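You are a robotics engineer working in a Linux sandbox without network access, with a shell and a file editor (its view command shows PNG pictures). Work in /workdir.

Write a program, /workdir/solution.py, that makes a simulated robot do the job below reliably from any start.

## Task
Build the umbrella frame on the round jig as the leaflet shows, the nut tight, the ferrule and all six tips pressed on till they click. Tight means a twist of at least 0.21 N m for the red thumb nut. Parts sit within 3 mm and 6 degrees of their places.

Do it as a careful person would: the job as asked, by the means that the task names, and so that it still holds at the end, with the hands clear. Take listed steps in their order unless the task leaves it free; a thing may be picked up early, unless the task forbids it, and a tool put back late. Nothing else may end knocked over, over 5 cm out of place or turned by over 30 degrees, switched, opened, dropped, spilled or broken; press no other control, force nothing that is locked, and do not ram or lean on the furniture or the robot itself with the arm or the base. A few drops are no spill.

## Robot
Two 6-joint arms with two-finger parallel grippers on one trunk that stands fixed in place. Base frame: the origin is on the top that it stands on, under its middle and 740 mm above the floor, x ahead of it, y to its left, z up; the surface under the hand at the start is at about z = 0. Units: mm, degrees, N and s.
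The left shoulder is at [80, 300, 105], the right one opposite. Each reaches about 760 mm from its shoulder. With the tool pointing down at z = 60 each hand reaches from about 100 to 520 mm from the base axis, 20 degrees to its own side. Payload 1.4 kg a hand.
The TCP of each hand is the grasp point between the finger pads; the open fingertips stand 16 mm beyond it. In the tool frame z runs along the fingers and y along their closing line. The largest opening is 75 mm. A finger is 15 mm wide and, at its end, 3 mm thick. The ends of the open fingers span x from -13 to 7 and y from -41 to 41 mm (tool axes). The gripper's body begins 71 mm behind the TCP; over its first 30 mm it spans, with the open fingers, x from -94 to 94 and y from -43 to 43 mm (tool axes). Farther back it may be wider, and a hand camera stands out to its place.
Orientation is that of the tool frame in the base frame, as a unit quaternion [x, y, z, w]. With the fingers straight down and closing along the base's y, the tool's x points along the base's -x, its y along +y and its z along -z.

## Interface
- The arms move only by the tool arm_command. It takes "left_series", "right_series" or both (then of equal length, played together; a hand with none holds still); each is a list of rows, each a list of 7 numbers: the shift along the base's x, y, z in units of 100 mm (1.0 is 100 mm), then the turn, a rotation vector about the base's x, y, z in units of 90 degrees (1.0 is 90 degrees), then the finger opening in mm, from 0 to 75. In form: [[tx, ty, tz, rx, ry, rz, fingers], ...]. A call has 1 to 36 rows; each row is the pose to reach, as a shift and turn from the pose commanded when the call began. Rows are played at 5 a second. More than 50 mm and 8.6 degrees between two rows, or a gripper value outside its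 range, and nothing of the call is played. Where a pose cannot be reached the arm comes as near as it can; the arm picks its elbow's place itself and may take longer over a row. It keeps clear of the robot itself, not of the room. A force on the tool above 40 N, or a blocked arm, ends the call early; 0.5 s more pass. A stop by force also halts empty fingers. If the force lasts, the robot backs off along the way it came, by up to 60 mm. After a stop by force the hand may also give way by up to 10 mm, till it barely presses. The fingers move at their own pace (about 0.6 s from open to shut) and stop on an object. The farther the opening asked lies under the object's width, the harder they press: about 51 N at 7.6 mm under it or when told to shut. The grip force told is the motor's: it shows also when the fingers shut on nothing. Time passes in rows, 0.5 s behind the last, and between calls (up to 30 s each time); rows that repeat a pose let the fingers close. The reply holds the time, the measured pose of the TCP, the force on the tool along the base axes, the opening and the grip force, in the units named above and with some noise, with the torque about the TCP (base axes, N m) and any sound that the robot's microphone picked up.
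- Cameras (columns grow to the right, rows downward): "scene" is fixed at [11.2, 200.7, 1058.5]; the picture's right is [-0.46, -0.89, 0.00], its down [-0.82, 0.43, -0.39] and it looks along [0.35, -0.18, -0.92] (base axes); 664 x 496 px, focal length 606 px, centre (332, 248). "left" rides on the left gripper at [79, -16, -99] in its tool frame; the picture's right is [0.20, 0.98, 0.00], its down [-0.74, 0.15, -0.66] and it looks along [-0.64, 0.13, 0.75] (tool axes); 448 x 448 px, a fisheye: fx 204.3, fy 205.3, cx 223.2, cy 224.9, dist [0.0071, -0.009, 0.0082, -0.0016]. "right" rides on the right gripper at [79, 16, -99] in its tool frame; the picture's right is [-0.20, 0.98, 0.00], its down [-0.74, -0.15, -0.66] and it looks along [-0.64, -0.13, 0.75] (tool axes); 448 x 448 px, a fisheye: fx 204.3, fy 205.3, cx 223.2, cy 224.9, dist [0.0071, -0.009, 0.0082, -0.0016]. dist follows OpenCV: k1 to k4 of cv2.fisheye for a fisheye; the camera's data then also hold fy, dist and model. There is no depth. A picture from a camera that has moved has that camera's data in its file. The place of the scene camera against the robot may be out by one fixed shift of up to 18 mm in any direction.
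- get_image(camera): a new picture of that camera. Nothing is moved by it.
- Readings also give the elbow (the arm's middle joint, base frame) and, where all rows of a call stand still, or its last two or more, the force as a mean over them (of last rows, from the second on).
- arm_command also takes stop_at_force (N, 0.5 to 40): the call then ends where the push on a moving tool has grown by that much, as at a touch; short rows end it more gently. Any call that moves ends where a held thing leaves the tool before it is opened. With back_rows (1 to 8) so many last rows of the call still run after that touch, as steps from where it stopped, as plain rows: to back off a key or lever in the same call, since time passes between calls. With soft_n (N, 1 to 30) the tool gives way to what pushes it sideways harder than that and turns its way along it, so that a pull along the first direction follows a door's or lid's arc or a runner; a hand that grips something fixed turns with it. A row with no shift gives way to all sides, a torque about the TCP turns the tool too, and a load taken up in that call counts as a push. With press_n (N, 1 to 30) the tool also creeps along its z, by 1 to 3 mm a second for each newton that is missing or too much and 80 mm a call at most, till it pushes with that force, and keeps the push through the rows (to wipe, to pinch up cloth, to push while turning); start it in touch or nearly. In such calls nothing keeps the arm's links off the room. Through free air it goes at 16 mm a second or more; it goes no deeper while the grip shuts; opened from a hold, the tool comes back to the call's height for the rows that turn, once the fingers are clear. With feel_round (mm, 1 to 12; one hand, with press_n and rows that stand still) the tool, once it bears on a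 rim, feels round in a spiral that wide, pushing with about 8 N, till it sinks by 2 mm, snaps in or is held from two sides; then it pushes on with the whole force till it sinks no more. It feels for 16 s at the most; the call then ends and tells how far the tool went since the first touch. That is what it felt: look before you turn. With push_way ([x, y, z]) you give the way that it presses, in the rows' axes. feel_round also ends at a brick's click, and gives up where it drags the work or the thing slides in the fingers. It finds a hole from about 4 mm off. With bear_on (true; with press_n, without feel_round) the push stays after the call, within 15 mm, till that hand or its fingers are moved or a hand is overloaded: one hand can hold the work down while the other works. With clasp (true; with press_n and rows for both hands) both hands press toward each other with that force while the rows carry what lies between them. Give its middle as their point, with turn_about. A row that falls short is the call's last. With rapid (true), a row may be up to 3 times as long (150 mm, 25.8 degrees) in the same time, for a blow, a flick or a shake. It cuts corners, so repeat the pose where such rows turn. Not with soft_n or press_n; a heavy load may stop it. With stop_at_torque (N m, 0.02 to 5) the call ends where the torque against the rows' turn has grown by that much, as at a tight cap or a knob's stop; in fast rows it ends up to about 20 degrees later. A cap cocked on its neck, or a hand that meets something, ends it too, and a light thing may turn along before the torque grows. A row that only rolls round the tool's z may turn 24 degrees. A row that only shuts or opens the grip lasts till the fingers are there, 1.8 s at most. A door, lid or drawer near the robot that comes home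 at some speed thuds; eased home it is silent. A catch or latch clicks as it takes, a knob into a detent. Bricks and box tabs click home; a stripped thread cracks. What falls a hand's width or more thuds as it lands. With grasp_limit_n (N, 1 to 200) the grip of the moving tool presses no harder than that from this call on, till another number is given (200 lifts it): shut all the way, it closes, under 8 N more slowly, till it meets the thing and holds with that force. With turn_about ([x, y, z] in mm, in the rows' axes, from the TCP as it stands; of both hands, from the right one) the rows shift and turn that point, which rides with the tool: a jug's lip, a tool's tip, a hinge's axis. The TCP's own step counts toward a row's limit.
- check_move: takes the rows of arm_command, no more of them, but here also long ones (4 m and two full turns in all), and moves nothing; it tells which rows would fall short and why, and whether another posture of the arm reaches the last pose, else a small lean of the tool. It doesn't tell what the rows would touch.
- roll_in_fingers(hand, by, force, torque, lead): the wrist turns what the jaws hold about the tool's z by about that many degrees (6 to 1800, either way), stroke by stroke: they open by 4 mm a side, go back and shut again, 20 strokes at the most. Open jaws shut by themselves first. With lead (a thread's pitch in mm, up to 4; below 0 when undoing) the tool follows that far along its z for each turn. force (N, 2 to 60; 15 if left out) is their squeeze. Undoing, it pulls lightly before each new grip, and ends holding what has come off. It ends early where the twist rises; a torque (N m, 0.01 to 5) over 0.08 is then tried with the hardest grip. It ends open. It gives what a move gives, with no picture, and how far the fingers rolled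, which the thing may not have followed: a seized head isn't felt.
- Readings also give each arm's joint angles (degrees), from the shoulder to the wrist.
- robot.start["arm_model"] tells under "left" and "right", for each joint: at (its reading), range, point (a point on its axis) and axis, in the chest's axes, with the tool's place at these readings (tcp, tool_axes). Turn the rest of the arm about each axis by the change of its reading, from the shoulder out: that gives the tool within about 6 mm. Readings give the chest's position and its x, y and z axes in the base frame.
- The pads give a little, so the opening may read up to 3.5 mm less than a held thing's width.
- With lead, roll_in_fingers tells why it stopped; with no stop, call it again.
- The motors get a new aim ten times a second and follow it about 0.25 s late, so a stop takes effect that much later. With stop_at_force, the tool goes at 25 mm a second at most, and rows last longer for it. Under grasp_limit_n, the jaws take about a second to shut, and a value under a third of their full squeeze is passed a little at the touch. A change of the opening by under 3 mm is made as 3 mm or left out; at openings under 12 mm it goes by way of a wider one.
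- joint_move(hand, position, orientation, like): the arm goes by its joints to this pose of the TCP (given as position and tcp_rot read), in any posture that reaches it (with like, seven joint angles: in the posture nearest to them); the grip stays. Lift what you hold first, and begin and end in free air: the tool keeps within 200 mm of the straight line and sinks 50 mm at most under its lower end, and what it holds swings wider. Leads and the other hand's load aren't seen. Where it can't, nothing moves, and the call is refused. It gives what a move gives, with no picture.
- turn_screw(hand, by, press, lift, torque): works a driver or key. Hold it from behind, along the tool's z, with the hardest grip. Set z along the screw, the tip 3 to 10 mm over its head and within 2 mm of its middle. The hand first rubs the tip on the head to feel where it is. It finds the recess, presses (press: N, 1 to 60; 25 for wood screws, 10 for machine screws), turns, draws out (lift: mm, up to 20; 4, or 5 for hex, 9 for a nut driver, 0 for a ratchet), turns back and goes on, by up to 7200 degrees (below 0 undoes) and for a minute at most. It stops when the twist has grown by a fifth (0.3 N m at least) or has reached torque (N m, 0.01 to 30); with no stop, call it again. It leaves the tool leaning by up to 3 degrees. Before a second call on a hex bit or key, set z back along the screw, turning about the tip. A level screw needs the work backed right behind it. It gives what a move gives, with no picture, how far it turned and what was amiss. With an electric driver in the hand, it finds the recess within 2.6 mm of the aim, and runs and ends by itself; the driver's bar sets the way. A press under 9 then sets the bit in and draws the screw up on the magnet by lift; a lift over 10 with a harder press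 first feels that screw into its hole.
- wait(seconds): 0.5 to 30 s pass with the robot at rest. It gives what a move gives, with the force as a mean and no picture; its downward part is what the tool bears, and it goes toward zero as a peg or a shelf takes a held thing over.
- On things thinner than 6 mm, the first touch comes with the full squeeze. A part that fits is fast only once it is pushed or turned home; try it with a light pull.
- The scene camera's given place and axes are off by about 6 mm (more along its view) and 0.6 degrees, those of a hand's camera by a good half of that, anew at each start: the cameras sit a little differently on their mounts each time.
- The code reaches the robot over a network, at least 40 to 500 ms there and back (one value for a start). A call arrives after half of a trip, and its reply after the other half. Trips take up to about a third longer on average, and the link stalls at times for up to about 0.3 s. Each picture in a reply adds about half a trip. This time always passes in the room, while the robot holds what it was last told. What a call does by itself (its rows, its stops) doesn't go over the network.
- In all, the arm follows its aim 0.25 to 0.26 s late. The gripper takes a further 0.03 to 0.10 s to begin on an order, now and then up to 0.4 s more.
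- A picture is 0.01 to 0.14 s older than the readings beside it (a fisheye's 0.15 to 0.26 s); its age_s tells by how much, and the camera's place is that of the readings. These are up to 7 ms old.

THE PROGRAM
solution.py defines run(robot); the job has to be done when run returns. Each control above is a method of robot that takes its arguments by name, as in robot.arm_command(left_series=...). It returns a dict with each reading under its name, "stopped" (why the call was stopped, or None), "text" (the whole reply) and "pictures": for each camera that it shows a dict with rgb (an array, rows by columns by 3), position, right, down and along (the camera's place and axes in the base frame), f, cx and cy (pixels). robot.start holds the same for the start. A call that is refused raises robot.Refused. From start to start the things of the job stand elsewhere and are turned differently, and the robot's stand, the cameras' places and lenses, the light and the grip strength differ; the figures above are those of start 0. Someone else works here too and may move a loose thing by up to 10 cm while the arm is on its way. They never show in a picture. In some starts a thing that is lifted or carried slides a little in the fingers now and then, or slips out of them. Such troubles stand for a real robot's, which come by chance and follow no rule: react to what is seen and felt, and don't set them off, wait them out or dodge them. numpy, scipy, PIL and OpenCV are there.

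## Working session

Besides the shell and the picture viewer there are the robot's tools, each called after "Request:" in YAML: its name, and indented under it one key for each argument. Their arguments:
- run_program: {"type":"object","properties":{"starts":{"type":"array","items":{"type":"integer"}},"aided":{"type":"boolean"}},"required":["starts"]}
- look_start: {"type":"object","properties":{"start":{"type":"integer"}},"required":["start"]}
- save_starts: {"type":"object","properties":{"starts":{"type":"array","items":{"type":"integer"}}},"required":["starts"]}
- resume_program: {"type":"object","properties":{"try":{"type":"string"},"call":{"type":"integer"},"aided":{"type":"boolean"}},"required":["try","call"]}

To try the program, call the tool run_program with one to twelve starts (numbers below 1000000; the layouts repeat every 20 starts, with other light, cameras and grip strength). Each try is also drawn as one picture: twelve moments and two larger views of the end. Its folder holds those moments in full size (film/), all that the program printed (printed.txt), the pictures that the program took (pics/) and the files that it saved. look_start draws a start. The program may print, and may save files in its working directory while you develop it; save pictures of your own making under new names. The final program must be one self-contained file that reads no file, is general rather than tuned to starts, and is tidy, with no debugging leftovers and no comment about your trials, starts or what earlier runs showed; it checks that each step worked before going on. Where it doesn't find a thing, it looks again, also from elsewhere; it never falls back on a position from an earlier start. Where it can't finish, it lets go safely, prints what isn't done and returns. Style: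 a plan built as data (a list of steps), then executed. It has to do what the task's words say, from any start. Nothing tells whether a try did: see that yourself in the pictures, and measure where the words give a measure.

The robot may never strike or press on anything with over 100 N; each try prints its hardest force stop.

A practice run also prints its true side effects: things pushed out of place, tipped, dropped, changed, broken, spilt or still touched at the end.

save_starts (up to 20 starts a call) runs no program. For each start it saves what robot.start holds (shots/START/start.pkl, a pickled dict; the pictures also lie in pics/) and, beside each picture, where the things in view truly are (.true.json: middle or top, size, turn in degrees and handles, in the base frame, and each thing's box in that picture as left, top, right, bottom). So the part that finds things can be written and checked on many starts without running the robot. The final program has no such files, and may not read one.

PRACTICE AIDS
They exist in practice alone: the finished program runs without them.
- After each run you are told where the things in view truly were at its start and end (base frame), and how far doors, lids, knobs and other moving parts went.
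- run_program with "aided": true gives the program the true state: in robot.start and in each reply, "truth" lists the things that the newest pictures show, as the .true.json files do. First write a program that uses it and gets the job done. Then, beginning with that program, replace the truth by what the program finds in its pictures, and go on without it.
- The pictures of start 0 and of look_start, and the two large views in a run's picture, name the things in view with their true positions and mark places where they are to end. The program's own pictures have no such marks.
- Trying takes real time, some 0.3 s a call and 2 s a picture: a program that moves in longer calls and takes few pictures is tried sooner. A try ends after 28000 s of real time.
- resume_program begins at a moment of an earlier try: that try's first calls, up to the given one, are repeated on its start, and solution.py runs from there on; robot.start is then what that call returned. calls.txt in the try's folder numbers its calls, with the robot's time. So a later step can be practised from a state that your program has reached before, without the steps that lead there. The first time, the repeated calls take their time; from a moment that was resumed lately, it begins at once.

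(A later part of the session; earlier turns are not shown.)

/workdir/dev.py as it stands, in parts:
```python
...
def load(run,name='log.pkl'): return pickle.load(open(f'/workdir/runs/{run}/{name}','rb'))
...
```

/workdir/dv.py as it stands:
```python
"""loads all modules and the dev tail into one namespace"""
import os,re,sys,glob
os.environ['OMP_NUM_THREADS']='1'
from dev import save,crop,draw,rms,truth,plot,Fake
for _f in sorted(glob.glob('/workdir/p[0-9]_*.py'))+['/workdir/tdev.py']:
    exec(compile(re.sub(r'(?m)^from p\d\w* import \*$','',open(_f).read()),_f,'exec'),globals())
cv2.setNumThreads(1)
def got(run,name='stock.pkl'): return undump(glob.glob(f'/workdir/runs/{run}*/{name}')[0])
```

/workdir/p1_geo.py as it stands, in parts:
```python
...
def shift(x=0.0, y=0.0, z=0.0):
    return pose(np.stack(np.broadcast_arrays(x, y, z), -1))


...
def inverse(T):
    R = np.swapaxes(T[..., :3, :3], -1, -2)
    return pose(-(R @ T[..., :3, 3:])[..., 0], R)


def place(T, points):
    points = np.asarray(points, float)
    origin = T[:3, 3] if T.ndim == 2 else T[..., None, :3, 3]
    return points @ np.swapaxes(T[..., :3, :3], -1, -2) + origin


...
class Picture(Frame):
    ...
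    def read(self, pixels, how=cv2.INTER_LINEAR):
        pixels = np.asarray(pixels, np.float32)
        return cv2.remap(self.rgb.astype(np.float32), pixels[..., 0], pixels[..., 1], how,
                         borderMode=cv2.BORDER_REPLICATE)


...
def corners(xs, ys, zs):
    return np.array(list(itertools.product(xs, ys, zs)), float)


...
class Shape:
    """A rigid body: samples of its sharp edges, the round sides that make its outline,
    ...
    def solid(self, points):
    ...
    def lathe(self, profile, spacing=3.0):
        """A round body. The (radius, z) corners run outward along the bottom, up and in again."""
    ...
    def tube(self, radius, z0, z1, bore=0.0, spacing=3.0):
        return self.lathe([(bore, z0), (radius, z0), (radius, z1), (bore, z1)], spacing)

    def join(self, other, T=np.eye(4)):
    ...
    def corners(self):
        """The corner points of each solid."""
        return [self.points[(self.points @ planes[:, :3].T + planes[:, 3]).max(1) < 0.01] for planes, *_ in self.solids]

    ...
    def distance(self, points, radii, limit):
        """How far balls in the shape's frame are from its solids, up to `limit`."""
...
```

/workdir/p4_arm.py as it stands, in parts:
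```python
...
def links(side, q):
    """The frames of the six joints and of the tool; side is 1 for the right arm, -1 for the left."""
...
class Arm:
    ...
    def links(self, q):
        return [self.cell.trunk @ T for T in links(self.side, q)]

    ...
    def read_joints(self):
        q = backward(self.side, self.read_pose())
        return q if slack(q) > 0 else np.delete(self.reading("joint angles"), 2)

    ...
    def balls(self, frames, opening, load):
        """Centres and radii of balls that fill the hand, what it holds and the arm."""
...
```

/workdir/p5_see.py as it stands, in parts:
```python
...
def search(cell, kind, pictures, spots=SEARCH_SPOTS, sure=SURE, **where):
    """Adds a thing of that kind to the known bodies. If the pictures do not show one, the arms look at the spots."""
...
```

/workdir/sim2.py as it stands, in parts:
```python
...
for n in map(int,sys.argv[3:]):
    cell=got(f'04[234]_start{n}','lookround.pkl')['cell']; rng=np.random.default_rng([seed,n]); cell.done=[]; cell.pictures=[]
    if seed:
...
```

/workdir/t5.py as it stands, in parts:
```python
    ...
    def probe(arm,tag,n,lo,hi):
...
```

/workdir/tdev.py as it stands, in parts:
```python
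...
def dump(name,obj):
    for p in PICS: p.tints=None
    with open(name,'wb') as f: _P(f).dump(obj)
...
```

```bash
cd /workdir; cat > q21.py <<'E'
from dv import *
import pickle
np.set_printoptions(precision=0,suppress=True,linewidth=170)
cell=got('045_start42','lookround.pkl')['cell']
rows=[];free=[]
for r in ('047_start0','047_start1'):
    for a,q,t in pickle.load(open('runs/%s/probe.pkl'%r,'rb')):
        arm=getattr(cell,a)
        if 'every row' in t: free.append((arm,q)); continue
        if "robot's body" not in t: print(t[:50],t[t.find('('):][:100]); continue
        first=int(re.search(r'row (\d+)',t).group(1)); short=float(re.search(r'short by ([\d.]+)',t).group(1))
        if first>1: rows.append((arm,q[first-1],short,first)); free.append((arm,q[:first-1]))
print(len(rows),len(free))
pickle.dump(([(a.name,*x) for a,*x in rows],[(a.name,q) for a,q in free]),open('/tmp/probe2.pkl','wb'))
for arm,q,short,first in rows:
    fr=links(arm.side,q[None]); C,R,k=arm.balls(fr,30,None); C=C[0]
    out=[]
    for name,b in [('stand',cell.stand),('reserve',cell.reserve)]:
        g=b.shape.distance(C[:-5],R[:-5],60); i=g.argmin()
        out.append('%s %3.0f %-18s tool %-18s r%2.0f'%(name[0],g[i],C[i].round(),place(inverse(fr[6][0]),C[i]).round(),R[i]))
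    print(arm.name[0],first,short,fr[6][0][:3,3].round(),*out)
E
python3 q21.py | cut -c1-190 | head -150
```

```text
left hand would fall short: row 1, 2, 3, 4, 5, 6,  (row 1: the arm would meet the other arm; short by 40.0 mm and 3.0 degrees; no clear posture reaches
left hand would fall short: row 1, 2, 3, 4, 5, 6,  (row 1: the arm would meet the other arm; short by 8.0 mm and 1.0 degrees; no clear posture reaches 
left hand would fall short: row 24, 25, 26, 27, 28 (row 24: the arm would meet the other arm; short by 4.0 mm and 0.0 degrees; no clear posture reaches
right hand would fall short: row 1, 2, 3, 4, 5, 6, (row 1: the arm would meet the other arm; short by 16.0 mm and 2.0 degrees; no clear posture reaches
left hand would fall short: row 1, 2, 3, 4, 5, 6,  (row 1: the arm would meet the other arm; short by 10.0 mm and 2.0 degrees; no clear posture reaches
left hand would fall short: row 1, 2, 3, 4, 5, 6,  (row 1: the arm would meet the other arm; short by 22.0 mm and 4.0 degrees; no clear posture reaches
left hand would fall short: row 1, 2, 3, 4, 5, 6,  (row 1: the arm would meet the other arm; short by 38.0 mm and 4.0 degrees; no clear posture reaches
left hand would fall short: row 2, 31, 32, 33, 34, (row 2: the arm would meet the other arm; short by 4.0 mm and 0.0 degrees; no clear posture reaches 
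right hand would fall short: row 1, 2, 3, 4, 5, 6, (row 1: the arm would meet the other arm; short by 10.0 mm and 1.0 degrees; no clear posture reaches
right hand would fall short: row 1, 2, 3, 4, 5, 6, (row 1: the arm would meet the other arm; short by 8.0 mm and 1.0 degrees; no clear posture reaches 
159 516
l 30 5.0 [95. 60. 40.] s -22 [ 17.  36. 103.]   tool [-78.  27. -62.]   r12 r  60 [ 52.  62. 145.]   tool [ -44.    0. -105.] r33
l 30 5.0 [72. 40. 40.] s -17 [ 17.   6. 153.]   tool [  80.  -16. -102.] r19 r  60 [129.  58. 137.]   tool [ -44.    0. -105.] r33
l 34 5.0 [136. -44.  24.] s -24 [ 33. -30. 102.]   tool [  80.  -16. -102.] r19 r  60 [152. -48. 137.]   tool [ -44.    0. -105.] r33
l 9 4.0 [ 30.  16. 124.] s -13 [  8.   9. 159.]   tool [ -3. -24. -35.]   r 9 r  60 [ 40. -21. 231.]   tool [ -44.    0. -105.] r33
l 27 5.0 [74. 54. 52.] s -17 [ 15.   3. 157.]   tool [  80.  -16. -102.] r19 r  60 [116.  77. 155.]   tool [ -44.   -0. -105.] r33
l 25 6.0 [ 106. -182.   60.] s  29 [ 88. -55.  83.]   tool [  80.  -16. -102.] r19 r  16 [  80. -199.  139.] tool [-65. -26. -48.]   r11
l 21 6.0 [ 75. 159.  76.] s  -0 [ 99. 257. 159.]   tool [  80.  -16. -102.] r19 r  -0 [ 99. 257. 159.]   tool [  80.  -16. -102.] r19
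l 28 7.0 [ 61. -45.  48.] s -20 [  1.  20. 143.]   tool [  52.  -11. -118.] r13 r  60 [ 65. -51. 162.]   tool [ -44.    0. -105.] r33
l 14 4.0 [135. -70. 104.] s -15 [ 10. -36. 119.]   tool [  80.  -16. -102.] r19 r  60 [ 95. -53. 209.]   tool [ -44.    0. -105.] r33
l 17 6.0 [ 51. -32.  92.] s -19 [  6. -10. 157.]   tool [ -3. -17. -80.]   r13 r  60 [ 30. -10. 202.]   tool [ -44.    0. -105.] r33
l 14 5.0 [ 48. -16. 104.] s -18 [33. -8. 97.]      tool [  4. -17.   6.]   r 2 r  60 [ 53.  -6. 217.]   tool [ -44.    0. -105.] r33
l 28 7.0 [127.   5.  48.] s -25 [ 4. 48. 54.]      tool [  80.  -16. -102.] r19 r  60 [ 81.  27. 150.]   tool [ -44.   -0. -105.] r33
l 8 5.0 [101. 138. 128.] s  10 [ 73. 259. 169.]   tool [  80.  -16. -102.] r19 r  10 [ 73. 259. 169.]   tool [  80.  -16. -102.] r19
l 27 7.0 [68. 11. 52.] s -17 [ 44.  -4. 100.]   tool [ -5. -26. -48.]   r11 r  60 [ 77.   3. 165.]   tool [ -44.    0. -105.] r33
l 22 7.0 [171. 209.  72.] s   3 [ 46. 230. 107.]   tool [  80.  -16. -102.] r19 r -22 [ 46. 230. 107.]   tool [  80.  -16. -102.] r19
l 18 6.0 [85. 26. 88.] s -10 [ 13.  13. 161.]   tool [-78. -27. -62.]   r12 r  60 [ 61.  11. 198.]   tool [ -44.    0. -105.] r33
l 26 7.0 [68. 14. 56.] s -13 [ 37.  15. 111.]   tool [-46. -24. -35.]   r 9 r  60 [ 81.  31. 168.]   tool [ -44.    0. -105.] r33
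l 30 6.0 [ 76. -15.  40.] s -20 [  3.  27. 140.]   tool [  80.  -16. -102.] r19 r  60 [107. -42. 146.]   tool [ -44.    0. -105.] r33
l 21 7.0 [ 34. 113.  76.] s   6 [ 71. 225. 132.]   tool [  80.  -16. -102.] r19 r -18 [ 71. 225. 132.]   tool [  80.  -16. -102.] r19
l 14 5.0 [ 49.  -9. 104.] s -21 [31. -5. 94.]      tool [ -8. -17.  10.]   r 2 r  60 [ 23. -39. 211.]   tool [ -44.    0. -105.] r33
l 16 5.0 [158. 225.  96.] s   1 [ 50. 261. 160.]   tool [  80.  -16. -102.] r19 r   1 [ 50. 261. 160.]   tool [  80.  -16. -102.] r19
l 16 6.0 [176. 205.  96.] s   7 [110. 293. 166.]   tool [  80.  -16. -102.] r19 r   7 [110. 293. 166.]   tool [  80.  -16. -102.] r19
l 24 7.0 [ 94. -36.  64.] s -15 [ 15.   3. 161.]   tool [  80.  -16. -102.] r19 r  60 [123. -59. 172.]   tool [ -44.    0. -105.] r33
l 28 4.0 [ 39. -64.  48.] s -14 [ 22. -42. 102.]   tool [-25. -26. -48.]   r11 r  60 [ 33. -66. 162.]   tool [ -44.    0. -105.] r33
l 23 5.0 [63.  9. 68.] s -21 [ 38.   3. 101.]   tool [ -3. -24. -35.]   r 9 r  60 [ 64.   8. 182.]   tool [ -44.    0. -105.] r33
l 27 6.0 [127. -40.  52.] s -30 [ 28.  27. 103.]   tool [  80.  -16. -102.] r19 r  60 [119. -32. 165.]   tool [ -44.    0. -105.] r33
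l 22 3.0 [ 106. -204.   72.] s  26 [  75. -214.  150.] tool [-65. -26. -48.]   r11 r   4 [  75. -214.  150.] tool [-65. -26. -48.]   r11
l 17 6.0 [ 47. 107.  92.] s   5 [ 43. 228. 141.]   tool [  80.  -16. -102.] r19 r -18 [ 43. 228. 141.]   tool [  80.  -16. -102.] r19
l 31 4.0 [76. 20. 36.] s -19 [ 29.  29. 109.]   tool [ -3. -34. -80.]   r13 r  60 [ 72.  27. 150.]   tool [ -44.   -0. -105.] r33
l 31 4.0 [138. -36.  36.] s -21 [ 10. -50.  58.]   tool [  80.  -16. -102.] r19 r  60 [100. -36. 143.]   tool [ -44.    0. -105.] r33
l 35 6.0 [83. 78. 20.] s   6 [ 45.  52. 133.]   tool [-85. -34. -80.]   r13 r   9 [ 85. 200.  65.]   tool [  80.  -16. -102.] r19
l 22 3.0 [ 104. -195.   72.] s  12 [  76. -228.  145.] tool [-65. -26. -48.]   r11 r  -6 [  76. -228.  145.] tool [-65. -26. -48.]   r11
l 25 6.0 [83. 60. 60.] s -10 [ 15.  17. 152.]   tool [-85.  34. -80.]   r13 r  60 [ 55.  56. 170.]   tool [ -44.    0. -105.] r33
l 22 3.0 [104. -43.  72.] s -29 [ 6. 40. 96.]      tool [  80.  -16. -102.] r19 r  60 [ 79. -16. 180.]   tool [ -44.   -0. -105.] r33
l 2 4.0 [ 76.  26. 152.] s -10 [-14.  15. 225.]   tool [-85.   0. -80.]   r13 r  60 [ 24.  20. 253.]   tool [ -44.    0. -105.] r33
l 30 6.0 [68. 29. 40.] s -13 [ 47.  11. 102.]   tool [ -6. -27. -62.]   r12 r  60 [ 85.  18. 152.]   tool [ -44.    0. -105.] r33
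l 9 5.0 [ 32.  54. 124.] s -13 [-27.  26. 237.]   tool [  80.  -16. -102.] r19 r  60 [ 90.  66. 221.]   tool [ -44.    0. -105.] r33
l 28 5.0 [159.  11.  48.] s -28 [ 41.   4. 103.]   tool [  80.  -16. -102.] r19 r  60 [151.  12. 162.]   tool [ -44.   -0. -105.] r33
l 33 5.0 [48. 95. 28.] s -16 [ 35.  28. 105.]   tool [-78.  27. -62.]   r12 r  23 [ 91. 187. 110.]   tool [  80.  -16. -102.] r19
l 6 5.0 [  52. -153.  136.] s  -9 [  7. -32. 156.]   tool [  80.  -16. -102.] r19 r  55 [  35. -168.  166.] tool [-29. -20. -15.]   r 5
r 20 7.0 [ 83. -11.  80.] s -14 [ 19.  13. 131.]   tool [-65.  26. -48.]   r11 r  60 [ 55.  16. 187.]   tool [ -44.   -0. -105.] r33
r 19 7.0 [ 36. -59.  84.] s -16 [ 10. -11. 149.]   tool [-65.  26. -48.]   r11 r  47 [  18. -165.  158.] tool [  80.   16. -102.] r19
r 17 5.0 [  87. -144.   92.] s  -5 [  41. -250.  154.] tool [  80.   16. -102.] r19 r  -5 [  41. -250.  154.] tool [  80.   16. -102.] r19
r 30 6.0 [189.  -2.  40.] s  -8 [62. 26. 56.]      tool [  80.   16. -102.] r19 r  60 [146.   2. 145.]   tool [ -44.   -0. -105.] r33
r 21 6.0 [ 51. -82.  76.] s  -7 [  4. -23. 171.]   tool [-85.  34. -80.]   r13 r  26 [  55. -182.  160.] tool [  80.   16. -102.] r19
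r 23 7.0 [ 71. 178.  68.] s  13 [-23.  77. 270.]   tool [ -44.    0. -240.] r40 r   9 [ 60. 205. 148.]   tool [-65.  26. -48.]   r11
r 16 5.0 [ 110. -120.   96.] s  -2 [  91. -240.  144.] tool [  80.   16. -102.] r19 r -15 [  91. -240.  144.] tool [  80.   16. -102.] r19
r 28 4.0 [37. 65. 48.] s -13 [ 28.  39. 102.]   tool [-25.  26. -48.]   r11 r  60 [ 54.  56. 160.]   tool [ -44.   -0. -105.] r33
r 12 4.0 [ 85. -34. 112.] s  -7 [  9. -14. 179.]   tool [-78. -27. -62.]   r12 r  60 [ 48. -37. 220.]   tool [ -44.   -0. -105.] r33
r 23 4.0 [62. 14. 68.] s -20 [ 36.  13. 101.]   tool [ -3.  24. -35.]   r 9 r  60 [ 62.  14. 182.]   tool [ -44.    0. -105.] r33
r 27 6.0 [ 187. -201.   52.] s   5 [ 117. -253.  150.] tool [  80.   16. -102.] r19 r  -9 [ 117. -253.  150.] tool [  80.   16. -102.] r19
r 9 6.0 [ 112. -200.  124.] s  26 [  46. -295.  185.] tool [  80.   16. -102.] r19 r  19 [ 129. -225.  170.] tool [ -5. -26. -48.]   r11
r 10 3.0 [  82. -158.  120.] s  21 [  56. -271.  180.] tool [  80.   16. -102.] r19 r  21 [  56. -271.  180.] tool [  80.   16. -102.] r19
r 34 7.0 [137.  30.  24.] s -30 [ 37.   5. 104.]   tool [  80.   16. -102.] r19 r  60 [153.  37. 136.]   tool [ -44.    0. -105.] r33
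r 19 6.0 [  43. -148.   84.] s  -5 [  27. -257.  154.] tool [  80.   16. -102.] r19 r  -5 [  27. -257.  154.] tool [  80.   16. -102.] r19
r 32 5.0 [ 56. -55.  32.] s -15 [ 37. -28. 110.]   tool [-65.  26. -48.]   r11 r  46 [   5. -171.   62.] tool [  80.   16. -102.] r19
r 27 7.0 [ 72. -45.  52.] s  -9 [ 32. -38. 100.]   tool [-46.  24. -35.]   r 9 r  60 [ 66. -38. 165.]   tool [ -44.    0. -105.] r33
r 4 4.0 [ 69.   4. 144.] s  -8 [-12. -13. 228.]   tool [-85.  17. -80.]   r13 r  60 [ 30.   4. 251.]   tool [ -44.   -0. -105.] r33
r 25 7.0 [ 31. -46.  60.] s -14 [ 36. -24. 101.]   tool [-35. -21. -24.]   r 6 r  60 [ 61. -69. 168.]   tool [ -44.   -0. -105.] r33
r 16 3.0 [ 156. -167.   96.] s -10 [  59. -241.  144.] tool [  80.   16. -102.] r19 r -15 [  59. -241.  144.] tool [  80.   16. -102.] r19
r 8 4.0 [ 189. -129.  128.] s  15 [ 104. -228.  135.] tool [  80.   16. -102.] r19 r -10 [ 104. -228.  135.] tool [  80.   16. -102.] r19
r 10 4.0 [  56. -147.  120.] s   2 [ 119. -261.  130.] tool [  80.   16. -102.] r19 r -23 [ 119. -261.  130.] tool [  80.   16. -102.] r19
r 31 4.0 [  93. -141.   36.] s   7 [  45. -225.  125.] tool [  80.   16. -102.] r19 r -18 [  45. -225.  125.] tool [  80.   16. -102.] r19
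r 31 5.0 [ 41. -68.  36.] s -14 [ 42. -16. 114.]   tool [-36.  34. -80.]   r13 r  60 [ 73. -32. 139.]   tool [ -44.    0. -105.] r33
r 16 4.0 [121. 105.  96.] s -27 [ 42.   1. 105.]   tool [  80.   16. -102.] r19 r  60 [ 96.  63. 199.]   tool [ -44.   -0. -105.] r33
r 6 3.0 [ 70.  69. 136.] s -13 [-10.  16. 224.]   tool [  80.   16. -102.] r19 r  60 [ 90.  88. 247.]   tool [ -44.    0. -105.] r33
r 21 4.0 [104.   0.  76.] s -14 [ 14.  12. 152.]   tool [-85. -17. -80.]   r13 r  60 [ 55.  -3. 179.]   tool [ -44.    0. -105.] r33
r 12 5.0 [ 49.  18. 112.] s -15 [ 34.   5. 101.]   tool [-5. 16. 15.]      r 1 r  60 [ 57.  16. 226.]   tool [ -44.   -0. -105.] r33
r 27 4.0 [73. 69. 52.] s -27 [ 13. -40.  92.]   tool [  80.   16. -102.] r19 r  60 [ 66.  49. 164.]   tool [ -44.   -0. -105.] r33
r 28 6.0 [ 147. -154.   48.] s   6 [ 103. -239.  137.] tool [  80.   16. -102.] r19 r -19 [ 103. -239.  137.] tool [  80.   16. -102.] r19
r 31 7.0 [138. -15.  36.] s -20 [ 14. -53.  52.]   tool [  80.   16. -102.] r19 r  60 [ 99. -33. 141.]   tool [ -44.   -0. -105.] r33
r 25 7.0 [40. 53. 60.] s -16 [ 38.  24. 107.]   tool [ -5. -26. -48.]   r11 r  60 [ 91.  26. 158.]   tool [ -44.   -0. -105.] r33
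r 31 5.0 [98. 18. 36.] s -29 [34. -1. 92.]      tool [ -3.  34. -80.]   r13 r  60 [ 65. -18. 139.]   tool [ -44.   -0. -105.] r33
r 35 6.0 [ 80. -84.  20.] s   7 [ 48. -51. 133.]   tool [-85.  34. -80.]   r13 r   2 [  57. -204.   65.] tool [  80.   16. -102.] r19
r 27 5.0 [76. -1. 52.] s -13 [ 45.  -7. 106.]   tool [-46.  24. -35.]   r 9 r  60 [ 91. -13. 164.]   tool [ -44.   -0. -105.] r33
r 25 4.0 [ 50. -51.  60.] s -15 [ 30. -32. 105.]   tool [-32.  24. -35.]   r 9 r  56 [   7. -160.  118.] tool [  80.   16. -102.] r19
r 34 5.0 [ 47. -81.  24.] s -20 [ -2. -42. 106.]   tool [-78. -27. -62.]   r12 r  60 [ 35. -78. 137.]   tool [ -44.    0. -105.] r33
r 34 5.0 [ 66. -54.  24.] s -21 [ 27. -32.  99.]   tool [ -3.  34. -80.]   r13 r  60 [ 66. -54. 138.]   tool [ -44.    0. -105.] r33
r 32 6.0 [ 126. -181.   32.] s  -3 [  53. -234.  127.] tool [  80.   16. -102.] r19 r -27 [  53. -234.  127.] tool [  80.   16. -102.] r19
r 13 3.0 [ 32. -17. 108.] s -24 [27. -2. 93.]      tool [ 5. 16. 15.]      r 1 r  60 [ 47. -13. 221.]   tool [ -44.    0. -105.] r33
r 14 7.0 [107.  41. 104.] s -10 [  3.  24. 181.]   tool [  80.   16. -102.] r19 r  60 [121.  46. 217.]   tool [ -44.   -0. -105.] r33
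l 17 4.0 [162. 253.  92.] s  11 [ 95. 334. 170.]   tool [  80.  -16. -102.] r19 r   3 [133. 248. 153.]   tool [ -6. -27. -62.]   r12
l 9 5.0 [ 43. -38. 124.] s  -8 [ 37. -23. 109.]   tool [  5. -16.  15.]   r 1 r  60 [ 37. -40. 238.]   tool [ -44.   -0. -105.] r33
l 30 4.0 [181. -57.  40.] s -14 [ 57. -22.  57.]   tool [  80.  -16. -102.] r19 r  60 [143. -41. 146.]   tool [ -44.   -0. -105.] r33
l 11 3.0 [128. 151. 116.] s  12 [ 71. 255. 171.]   tool [  80.  -16. -102.] r19 r  12 [ 71. 255. 171.]   tool [  80.  -16. -102.] r19
l 16 6.0 [34. 39. 96.] s -19 [22. 26. 94.]      tool [  3. -18.   0.]   r 3 r  60 [ 27.  44. 209.]   tool [ -44.    0. -105.] r33
l 30 6.0 [155. -52.  40.] s -24 [ 44. -11.  97.]   tool [  80.  -16. -102.] r19 r  60 [149. -48. 154.]   tool [ -44.    0. -105.] r33
l 16 4.0 [ 93. -99.  96.] s -13 [ 15. -17. 161.]   tool [  80.  -16. -102.] r19 r  60 [  94. -101.  210.] tool [ -44.    0. -105.] r33
l 17 7.0 [52. 19. 92.] s -21 [30.  8. 94.]      tool [-17. -18.   0.]   r 3 r  60 [ 43. -11. 202.]   tool [ -44.    0. -105.] r33
l 26 3.0 [48. 52. 56.] s  -5 [43. 31. 54.]      tool [-8. 17. 10.]      r 2 r  60 [ 83.  67. 163.]   tool [ -44.   -0. -105.] r33
l 32 4.0 [74. 54. 32.] s -21 [38. 14. 97.]      tool [-65.  26. -48.]   r11 r  60 [ 65.  51. 145.]   tool [ -44.    0. -105.] r33
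l 25 7.0 [49. 36. 60.] s -20 [33. 14. 99.]      tool [-35. -21. -24.]   r 6 r  60 [ 44.  53. 172.]   tool [ -44.   -0. -105.] r33
l 34 5.0 [179. -70.  24.] s  -2 [73.  2. 49.]      tool [  80.  -16. -102.] r19 r  60 [153. -46. 132.]   tool [ -44.   -0. -105.] r33
l 28 7.0 [109. -67.  48.] s -19 [ 39. -18. 105.]   tool [-78. -27. -62.]   r12 r  60 [ 61. -53. 150.]   tool [ -44.    0. -105.] r33
l 15 6.0 [170.  11. 100.] s -25 [ 40.  18. 107.]   tool [  80.  -16. -102.] r19 r  60 [121.  20. 202.]   tool [ -44.   -0. -105.] r33
l 30 6.0 [74. 24. 40.] s -17 [ 21.  36. 111.]   tool [-19. -34. -80.]   r13 r  60 [ 48.  57. 146.]   tool [ -44.   -0. -105.] r33
l 2 5.0 [ 84.  49. 152.] s -15 [-28.  33. 218.]   tool [  80.  -16. -102.] r19 r  60 [ 86.  49. 266.]   tool [ -44.   -0. -105.] r33
l 15 5.0 [ 35.  23. 100.] s -22 [30.  3. 91.]      tool [-5. 16. 15.]      r 1 r  60 [ 54.  31. 212.]   tool [ -44.    0. -105.] r33
l 30 7.0 [130.  18.  40.] s -16 [ 29. -13. 118.]   tool [  80.  -16. -102.] r19 r  60 [145.  20. 153.]   tool [ -44.    0. -105.] r33
l 8 6.0 [ 31.   8. 128.] s -14 [ 13.   4. 129.]   tool [ -3. -18.   0.]   r 3 r  60 [ 30. -19. 239.]   tool [ -44.   -0. -105.] r33
l 4 5.0 [  72. -132.  144.] s  -8 [ -2. -31. 183.]   tool [  80.  -16. -102.] r19 r  60 [  61. -111.  255.] tool [ -44.   -0. -105.] r33
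l 27 4.0 [ 120. -199.   52.] s  21 [ 103. -231.  168.] tool [-85. -34. -80.]   r13 r  -0 [ 112. -231.  150.] tool [-78. -27. -62.]   r12
l 23 6.0 [ 59. -27.  68.] s -20 [39. -2. 96.]      tool [ -3. -24. -35.]   r 9 r  60 [ 65.   7. 177.]   tool [ -44.    0. -105.] r33
l 14 3.0 [ 52. 125. 104.] s  -3 [ 74. 243. 156.]   tool [  80.  -16. -102.] r19 r  -3 [ 74. 243. 156.]   tool [  80.  -16. -102.] r19
l 2 5.0 [ 83. -35. 152.] s -12 [-17. -17. 219.]   tool [-85.  34. -80.]   r13 r  60 [ 32.  -6. 250.]   tool [ -44.    0. -105.] r33
l 2 5.0 [ 89.  23. 152.] s -12 [-12.   7. 218.]   tool [-85.  34. -80.]   r13 r  60 [ 30.  34. 249.]   tool [ -44.    0. -105.] r33
l 13 6.0 [ 41.  28. 108.] s -19 [25. 20. 94.]      tool [ -5. -16.  15.]   r 1 r  60 [ 44.  -9. 216.]   tool [ -44.    0. -105.] r33
l 33 7.0 [148. 205.  28.] s   2 [ 49. 230. 110.]   tool [  80.  -16. -102.] r19 r -23 [ 49. 230. 110.]   tool [  80.  -16. -102.] r19
l 22 4.0 [ 67. -41.  72.] s -18 [ 19.   3. 130.]   tool [ -3. -34. -80.]   r13 r  60 [ 54.   2. 177.]   tool [ -44.    0. -105.] r33
l 19 4.0 [ 100. -138.   84.] s -24 [ 22. -36. 110.]   tool [  80.  -16. -102.] r19 r  49 [  86. -167.  163.] tool [-65. -26. -48.]   r11
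l 28 4.0 [ 142. -139.   48.] s  -5 [ 57. -40.  57.]   tool [  80.  -16. -102.] r19 r  60 [115. -98. 151.]   tool [ -44.    0. -105.] r33
l 12 5.0 [ 38.  54. 112.] s  -4 [ 32.  36. 113.]   tool [ -7. -17.   6.]   r 2 r  60 [ 10.  80. 220.]   tool [ -44.    0. -105.] r33
l 23 7.0 [ 52. -29.  68.] s -21 [ 31. -17. 103.]   tool [ -3. -24. -35.]   r 9 r  60 [ 42. -53. 179.]   tool [ -44.    0. -105.] r33
l 33 5.0 [ 53. -60.  28.] s -19 [ 27. -34. 107.]   tool [ -3. -34. -80.]   r13 r  60 [ 46. -79. 140.]   tool [ -44.   -0. -105.] r33
l 29 7.0 [130. -45.  44.] s -30 [ 12. -37.  98.]   tool [  80.  -16. -102.] r19 r  60 [122. -44. 158.]   tool [ -44.    0. -105.] r33
l 25 5.0 [74.  5. 60.] s -21 [ 40.   3. 104.]   tool [ -5. -26. -48.]   r11 r  60 [ 61.  19. 172.]   tool [ -44.    0. -105.] r33
l 18 4.0 [84. 14. 88.] s -12 [  5.  -3. 191.]   tool [  80.  -16. -102.] r19 r  60 [129.  14. 192.]   tool [ -44.   -0. -105.] r33
l 17 5.0 [ 96. -95.  92.] s -14 [ 22.  -2. 147.]   tool [  80.  -16. -102.] r19 r  60 [ 92. -88. 206.]   tool [ -44.    0. -105.] r33
l 19 6.0 [ 65. 139.  84.] s   1 [ 74. 244. 160.]   tool [  80.  -16. -102.] r19 r   1 [ 74. 244. 160.]   tool [  80.  -16. -102.] r19
l 16 6.0 [165. 220.  96.] s  20 [ 78. 271. 179.]   tool [  80.  -16. -102.] r19 r  20 [ 78. 271. 179.]   tool [  80.  -16. -102.] r19
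l 26 4.0 [153. 189.  56.] s  -4 [ 76. 239. 149.]   tool [  80.  -16. -102.] r19 r -10 [ 76. 239. 149.]   tool [  80.  -16. -102.] r19
l 25 6.0 [ 57. -34.  60.] s -10 [ 32. -40. 108.]   tool [ -5. -26. -48.]   r11 r  60 [ 65. -66. 169.]   tool [ -44.    0. -105.] r33
l 19 3.0 [ 88. -49.  84.] s -32 [-11.  35.  97.]   tool [  80.  -16. -102.] r19 r  60 [ 57. -16. 188.]   tool [ -44.    0. -105.] r33
l 35 4.0 [ 39. -81.  20.] s -12 [ 36. -36.  97.]   tool [-19. -34. -80.]   r13 r  60 [ 54. -66. 132.]   tool [ -44.    0. -105.] r33
l 32 4.0 [ 132. -223.   32.] s   9 [ 115. -219.   18.] tool [  5. -16.  15.]   r 1 r  -4 [  98. -227.  129.] tool [-78. -27. -62.]   r12
r 15 6.0 [ 121. -119.  100.] s   0 [  96. -241.  139.] tool [  80.   16. -102.] r19 r -20 [  96. -241.  139.] tool [  80.   16. -102.] r19
r 32 5.0 [ 89. 135.  32.] s -17 [46. 25. 88.]      tool [  80.   16. -102.] r19 r  30 [ 66. 182. 141.]   tool [-85.  34. -80.]   r13
r 15 6.0 [ 60. 121. 100.] s -11 [ -5.  34. 173.]   tool [  80.   16. -102.] r19 r  42 [ 59. 175. 165.]   tool [-65.  26. -48.]   r11
r 12 3.0 [ 65. -46. 112.] s   2 [ 35. -43. 115.]   tool [-23. -18.  -7.]   r 3 r  60 [ 16. -78. 209.]   tool [ -44.    0. -105.] r33
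r 14 4.0 [ 55. -61. 104.] s   5 [ 31. -52. 127.]   tool [-12. -21. -24.]   r 6 r  60 [ 11. -93. 204.]   tool [ -44.    0. -105.] r33
r 24 3.0 [67.  7. 64.] s -14 [ 44.  -1. 103.]   tool [-17.  24. -35.]   r 9 r  60 [ 70. -10. 177.]   tool [ -44.    0. -105.] r33
r 18 7.0 [ 72. -49.  88.] s -11 [  7.  -9. 176.]   tool [-85.  -0. -80.]   r13 r  60 [ 44. -32. 197.]   tool [ -44.   -0. -105.] r33
r 32 7.0 [ 146. -156.   32.] s   9 [  56. -223.  100.] tool [  80.   16. -102.] r19 r -16 [  56. -223.  100.] tool [  80.   16. -102.] r19
r 35 4.0 [94. 67. 20.] s -19 [ 34. -44.  55.]   tool [  80.   16. -102.] r19 r  60 [ 85.  42. 131.]   tool [ -44.   -0. -105.] r33
r 34 3.0 [64. 53. 24.] s -17 [ 35.  30. 103.]   tool [ -3.  34. -80.]   r13 r  60 [ 57.  73. 136.]   tool [ -44.    0. -105.] r33
r 10 4.0 [  62. -188.  120.] s  23 [  81. -302.  182.] tool [  80.   16. -102.] r19 r  14 [  43. -206.  153.] tool [ -3.  24. -35.]   r 9
r 25 6.0 [68.  2. 60.] s -14 [ 42.  -2. 100.]   tool [-35.  21. -24.]   r 6 r  60 [ 85. -17. 171.]   tool [ -44.    0. -105.] r33
r 16 4.0 [ 109. -193.   96.] s  25 [  52. -271.  184.] tool [  80.   16. -102.] r19 r  23 [ 120. -209.  175.] tool [ -3. -17. -80.]   r13
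r 29 4.0 [ 39. -96.  44.] s  25 [ 52. -69. 124.]   tool [-65. -26. -48.]   r11 r  14 [ 110. -204.   60.] tool [  80.   16. -102.] r19
```

```bash
cd /workdir; cat > q22.py <<'E'
from dv import *
import pickle
np.set_printoptions(precision=0,suppress=True,linewidth=170)
cell=got('045_start42','lookround.pkl')['cell']
rows,free=pickle.load(open('/tmp/probe2.pkl','rb'))
def gap(shape,a,q):
    arm=getattr(cell,a); C,R,k=arm.balls(links(arm.side,q),30,None); C=C[:,:-5]; R=R[:-5]
    P=C.reshape(-1,3); RR=np.tile(R,len(q))
    g=np.minimum(shape.distance(P,RR,60),cell.stand.shape.distance(P,RR,60)).reshape(len(q),-1)
    i=g[-1].argmin()
    return g.min(1),C[-1,i],R[i]
def make(prof):
    s=Shape()
    for y in (300,-300): s.join(Shape().lathe(prof),shift(60,y))
    return s
extra=[]
for run,calls in (('045_start46',None),('045_start50',None)):
    for n,c,args,r in got(run,'log.pkl'):
        if any('out of reach' in k and 'body' in str(v)+k for k,v in r.items()):
            a='left' if 'left_series' in args else 'right'; cell.readings=r; extra.append((a,getattr(cell,a).read_joints(),0,n))
print(len(extra))
for prof in ([(0,0),(75,0),(75,140),(0,140)],[(0,0),(95,0),(95,55),(68,110),(68,165),(0,165)],[(0,0),(100,0),(100,50),(62,100),(62,170),(0,170)],[(0,0),(100,0),(100,50),(70,90),(70,170),(0,170)]):
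    s=make(prof)
    G=[gap(s,a,q[None]) for a,q,*_ in rows+extra]
    g=np.array([x[0][0] for x in G]); f=np.array([gap(s,a,q[-1:])[0][0] for a,q in free if len(q)==35])
    print(prof,'blocked',np.sort(g)[-12:],'extra',g[-len(extra):],'free lost %d of %d'%((f<5).sum(),len(f)))
    for i in np.argsort(-g)[:6]: print('   ',(rows+extra)[i][0],g[i].round(),G[i][1],G[i][2])
E
python3 q22.py
```

```text
8
[(0, 0), (75, 0), (75, 140), (0, 140)] blocked [14. 14. 16. 19. 20. 20. 21. 21. 21. 21. 23. 28.] extra [11. 11. 12. 11. 21. 21. 21. 20.] free lost 80 of 357
    right 28.0 [95. 40. 65.] 19.0
    right 23.0 [ 120. -209.  175.] 13.0
    right 21.0 [  46. -186.   73.] 19.0
    right 21.0 [  56. -271.  180.] 19.0
    right 21.0 [  47. -186.   72.] 19.0
    right 21.0 [  46. -186.   72.] 19.0
[(0, 0), (95, 0), (95, 55), (68, 110), (68, 165), (0, 165)] blocked [ 5.  5.  6.  7.  7.  7.  9. 11. 12. 13. 13. 20.] extra [13. 13. 12. 11.  7.  7.  6.  5.] free lost 81 of 357
    right 20.0 [ 62. 184.  55.] 1.4385714285714286
    right 13.0 [ 97. 190.  47.] 2.75
    right 13.0 [ 97. 191.  48.] 2.75
    right 12.0 [103. 181.  20.] 1.4385714285714286
    right 11.0 [104. 180.  20.] 1.4385714285714286
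    left 9.0 [  90. -196.   53.] 1.4385714285714286
[(0, 0), (100, 0), (100, 50), (62, 100), (62, 170), (0, 170)] blocked [ 5.  5.  6.  6.  6.  7.  7.  8.  9.  9. 10. 15.] extra [ 9.  8.  9. 10.  6.  7.  6.  5.] free lost 84 of 357
    right 15.0 [ 62. 184.  55.] 1.4385714285714286
    right 10.0 [ 99. 189.  43.] 2.75
    right 9.0 [ 98. 190.  44.] 2.75
    right 9.0 [ 97. 191.  48.] 2.75
    right 8.0 [ 97. 190.  47.] 2.75
    right 7.0 [  46. -186.   73.] 19.0
[(0, 0), (100, 0), (100, 50), (70, 90), (70, 170), (0, 170)] blocked [ 5.  5.  6.  6.  6.  7.  7.  8.  9.  9. 10. 15.] extra [ 9.  8.  9. 10.  6.  7.  6.  5.] free lost 85 of 357
    right 15.0 [ 62. 184.  55.] 1.4385714285714286
    right 10.0 [ 99. 189.  43.] 2.75
    right 9.0 [ 98. 190.  44.] 2.75
    right 9.0 [ 97. 191.  48.] 2.75
    right 8.0 [ 97. 190.  47.] 2.75
    right 7.0 [  46. -186.   73.] 19.0
```

```bash
cd /workdir; python3 - <<'E'
s=open('q22.py').read()
s=s.replace("for y in (300,-300): s.join(Shape().lathe(prof),shift(60,y))","for y in (300,-300): s.join(Shape().solid(corners((-prof[0],prof[0]),(-prof[1],prof[1]),(0,prof[2]))).tube(prof[3],0,prof[4]),shift(60,y))")
i=s.index('for prof in'); j=s.index('\n',i)
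s=s[:i]+"for prof in ([40,110,50,68,170],[45,115,52,68,170],[55,115,45,68,170],[30,120,55,70,170],[45,115,55,72,165]):"+s[j:]
open('q22.py','w').write(s)
E
python3 q22.py
```

```text
8
[40, 110, 50, 68, 170] blocked [-0.  1.  2.  2.  3.  3.  3.  3.  4.  5.  6.  6.] extra [-3. -3. -3. -2.  3.  4.  3.  2.] free lost 79 of 357
    left 6.0 [  89. -204.   58.] 1.4385714285714286
    right 6.0 [ 62. 184.  55.] 1.4385714285714286
    right 5.0 [ 31. -52. 127.] 6.293333333333334
    right 4.0 [  46. -186.   73.] 19.0
    right 3.0 [  47. -186.   72.] 19.0
    right 3.0 [ 64. 194.  54.] 1.4385714285714286
[45, 115, 52, 68, 170] blocked [-2. -0.  0.  1.  1.  1.  1.  1.  2.  2.  4.  5.] extra [-8. -7. -8. -7.  1.  2.  1.  0.] free lost 89 of 357
    right 5.0 [ 31. -52. 127.] 6.293333333333334
    left 4.0 [  89. -204.   58.] 1.4385714285714286
    right 2.0 [ 35. -43. 115.] 3.4937500000000004
    right 2.0 [  46. -186.   73.] 19.0
    right 1.0 [  47. -186.   72.] 19.0
    right 1.0 [ 62. 184.  55.] 1.4385714285714286
[55, 115, 45, 68, 170] blocked [-0.  1.  1.  2.  5.  5.  7.  7.  8.  8.  8.  9.] extra [-7. -7. -7. -6.  8.  9.  8.  7.] free lost 90 of 357
    right 9.0 [  46. -186.   73.] 19.0
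    right 8.0 [  47. -186.   72.] 19.0
    right 8.0 [ 64. 194.  54.] 1.4385714285714286
    right 8.0 [  46. -186.   72.] 19.0
    right 7.0 [  47. -187.   71.] 19.0
    left 7.0 [  74. -215.  169.] 11.957142857142857
[30, 120, 55, 70, 170] blocked [-1. -1. -0.  1.  1.  1.  2.  2.  2.  2.  3.  5.] extra [ 2.  2.  2.  3. -2. -1. -2. -3.] free lost 85 of 357
    right 5.0 [ 31. -52. 127.] 6.293333333333334
    right 3.0 [ 98. 182.  57.] 4.65
    right 2.0 [ 97. 183.  57.] 4.65
    right 2.0 [ 96. 191.  57.] 3.4937500000000004
    right 2.0 [ 35. -43. 115.] 3.4937500000000004
    right 2.0 [ 96. 191.  56.] 3.4937500000000004
[45, 115, 55, 72, 165] blocked [-2. -2. -2. -1. -1. -0. -0.  0.  1.  1.  2.  5.] extra [-8. -8. -8. -7. -2. -1. -2. -3.] free lost 95 of 357
    right 5.0 [ 31. -52. 127.] 6.293333333333334
    right 2.0 [ 35. -43. 115.] 3.4937500000000004
    left 1.0 [  89. -204.   58.] 1.4385714285714286
    right 1.0 [  46. -295.  185.] 19.0
    right 0.0 [  52. -271.  184.] 19.0
    right -0.0 [ 62. 184.  55.] 1.4385714285714286
```

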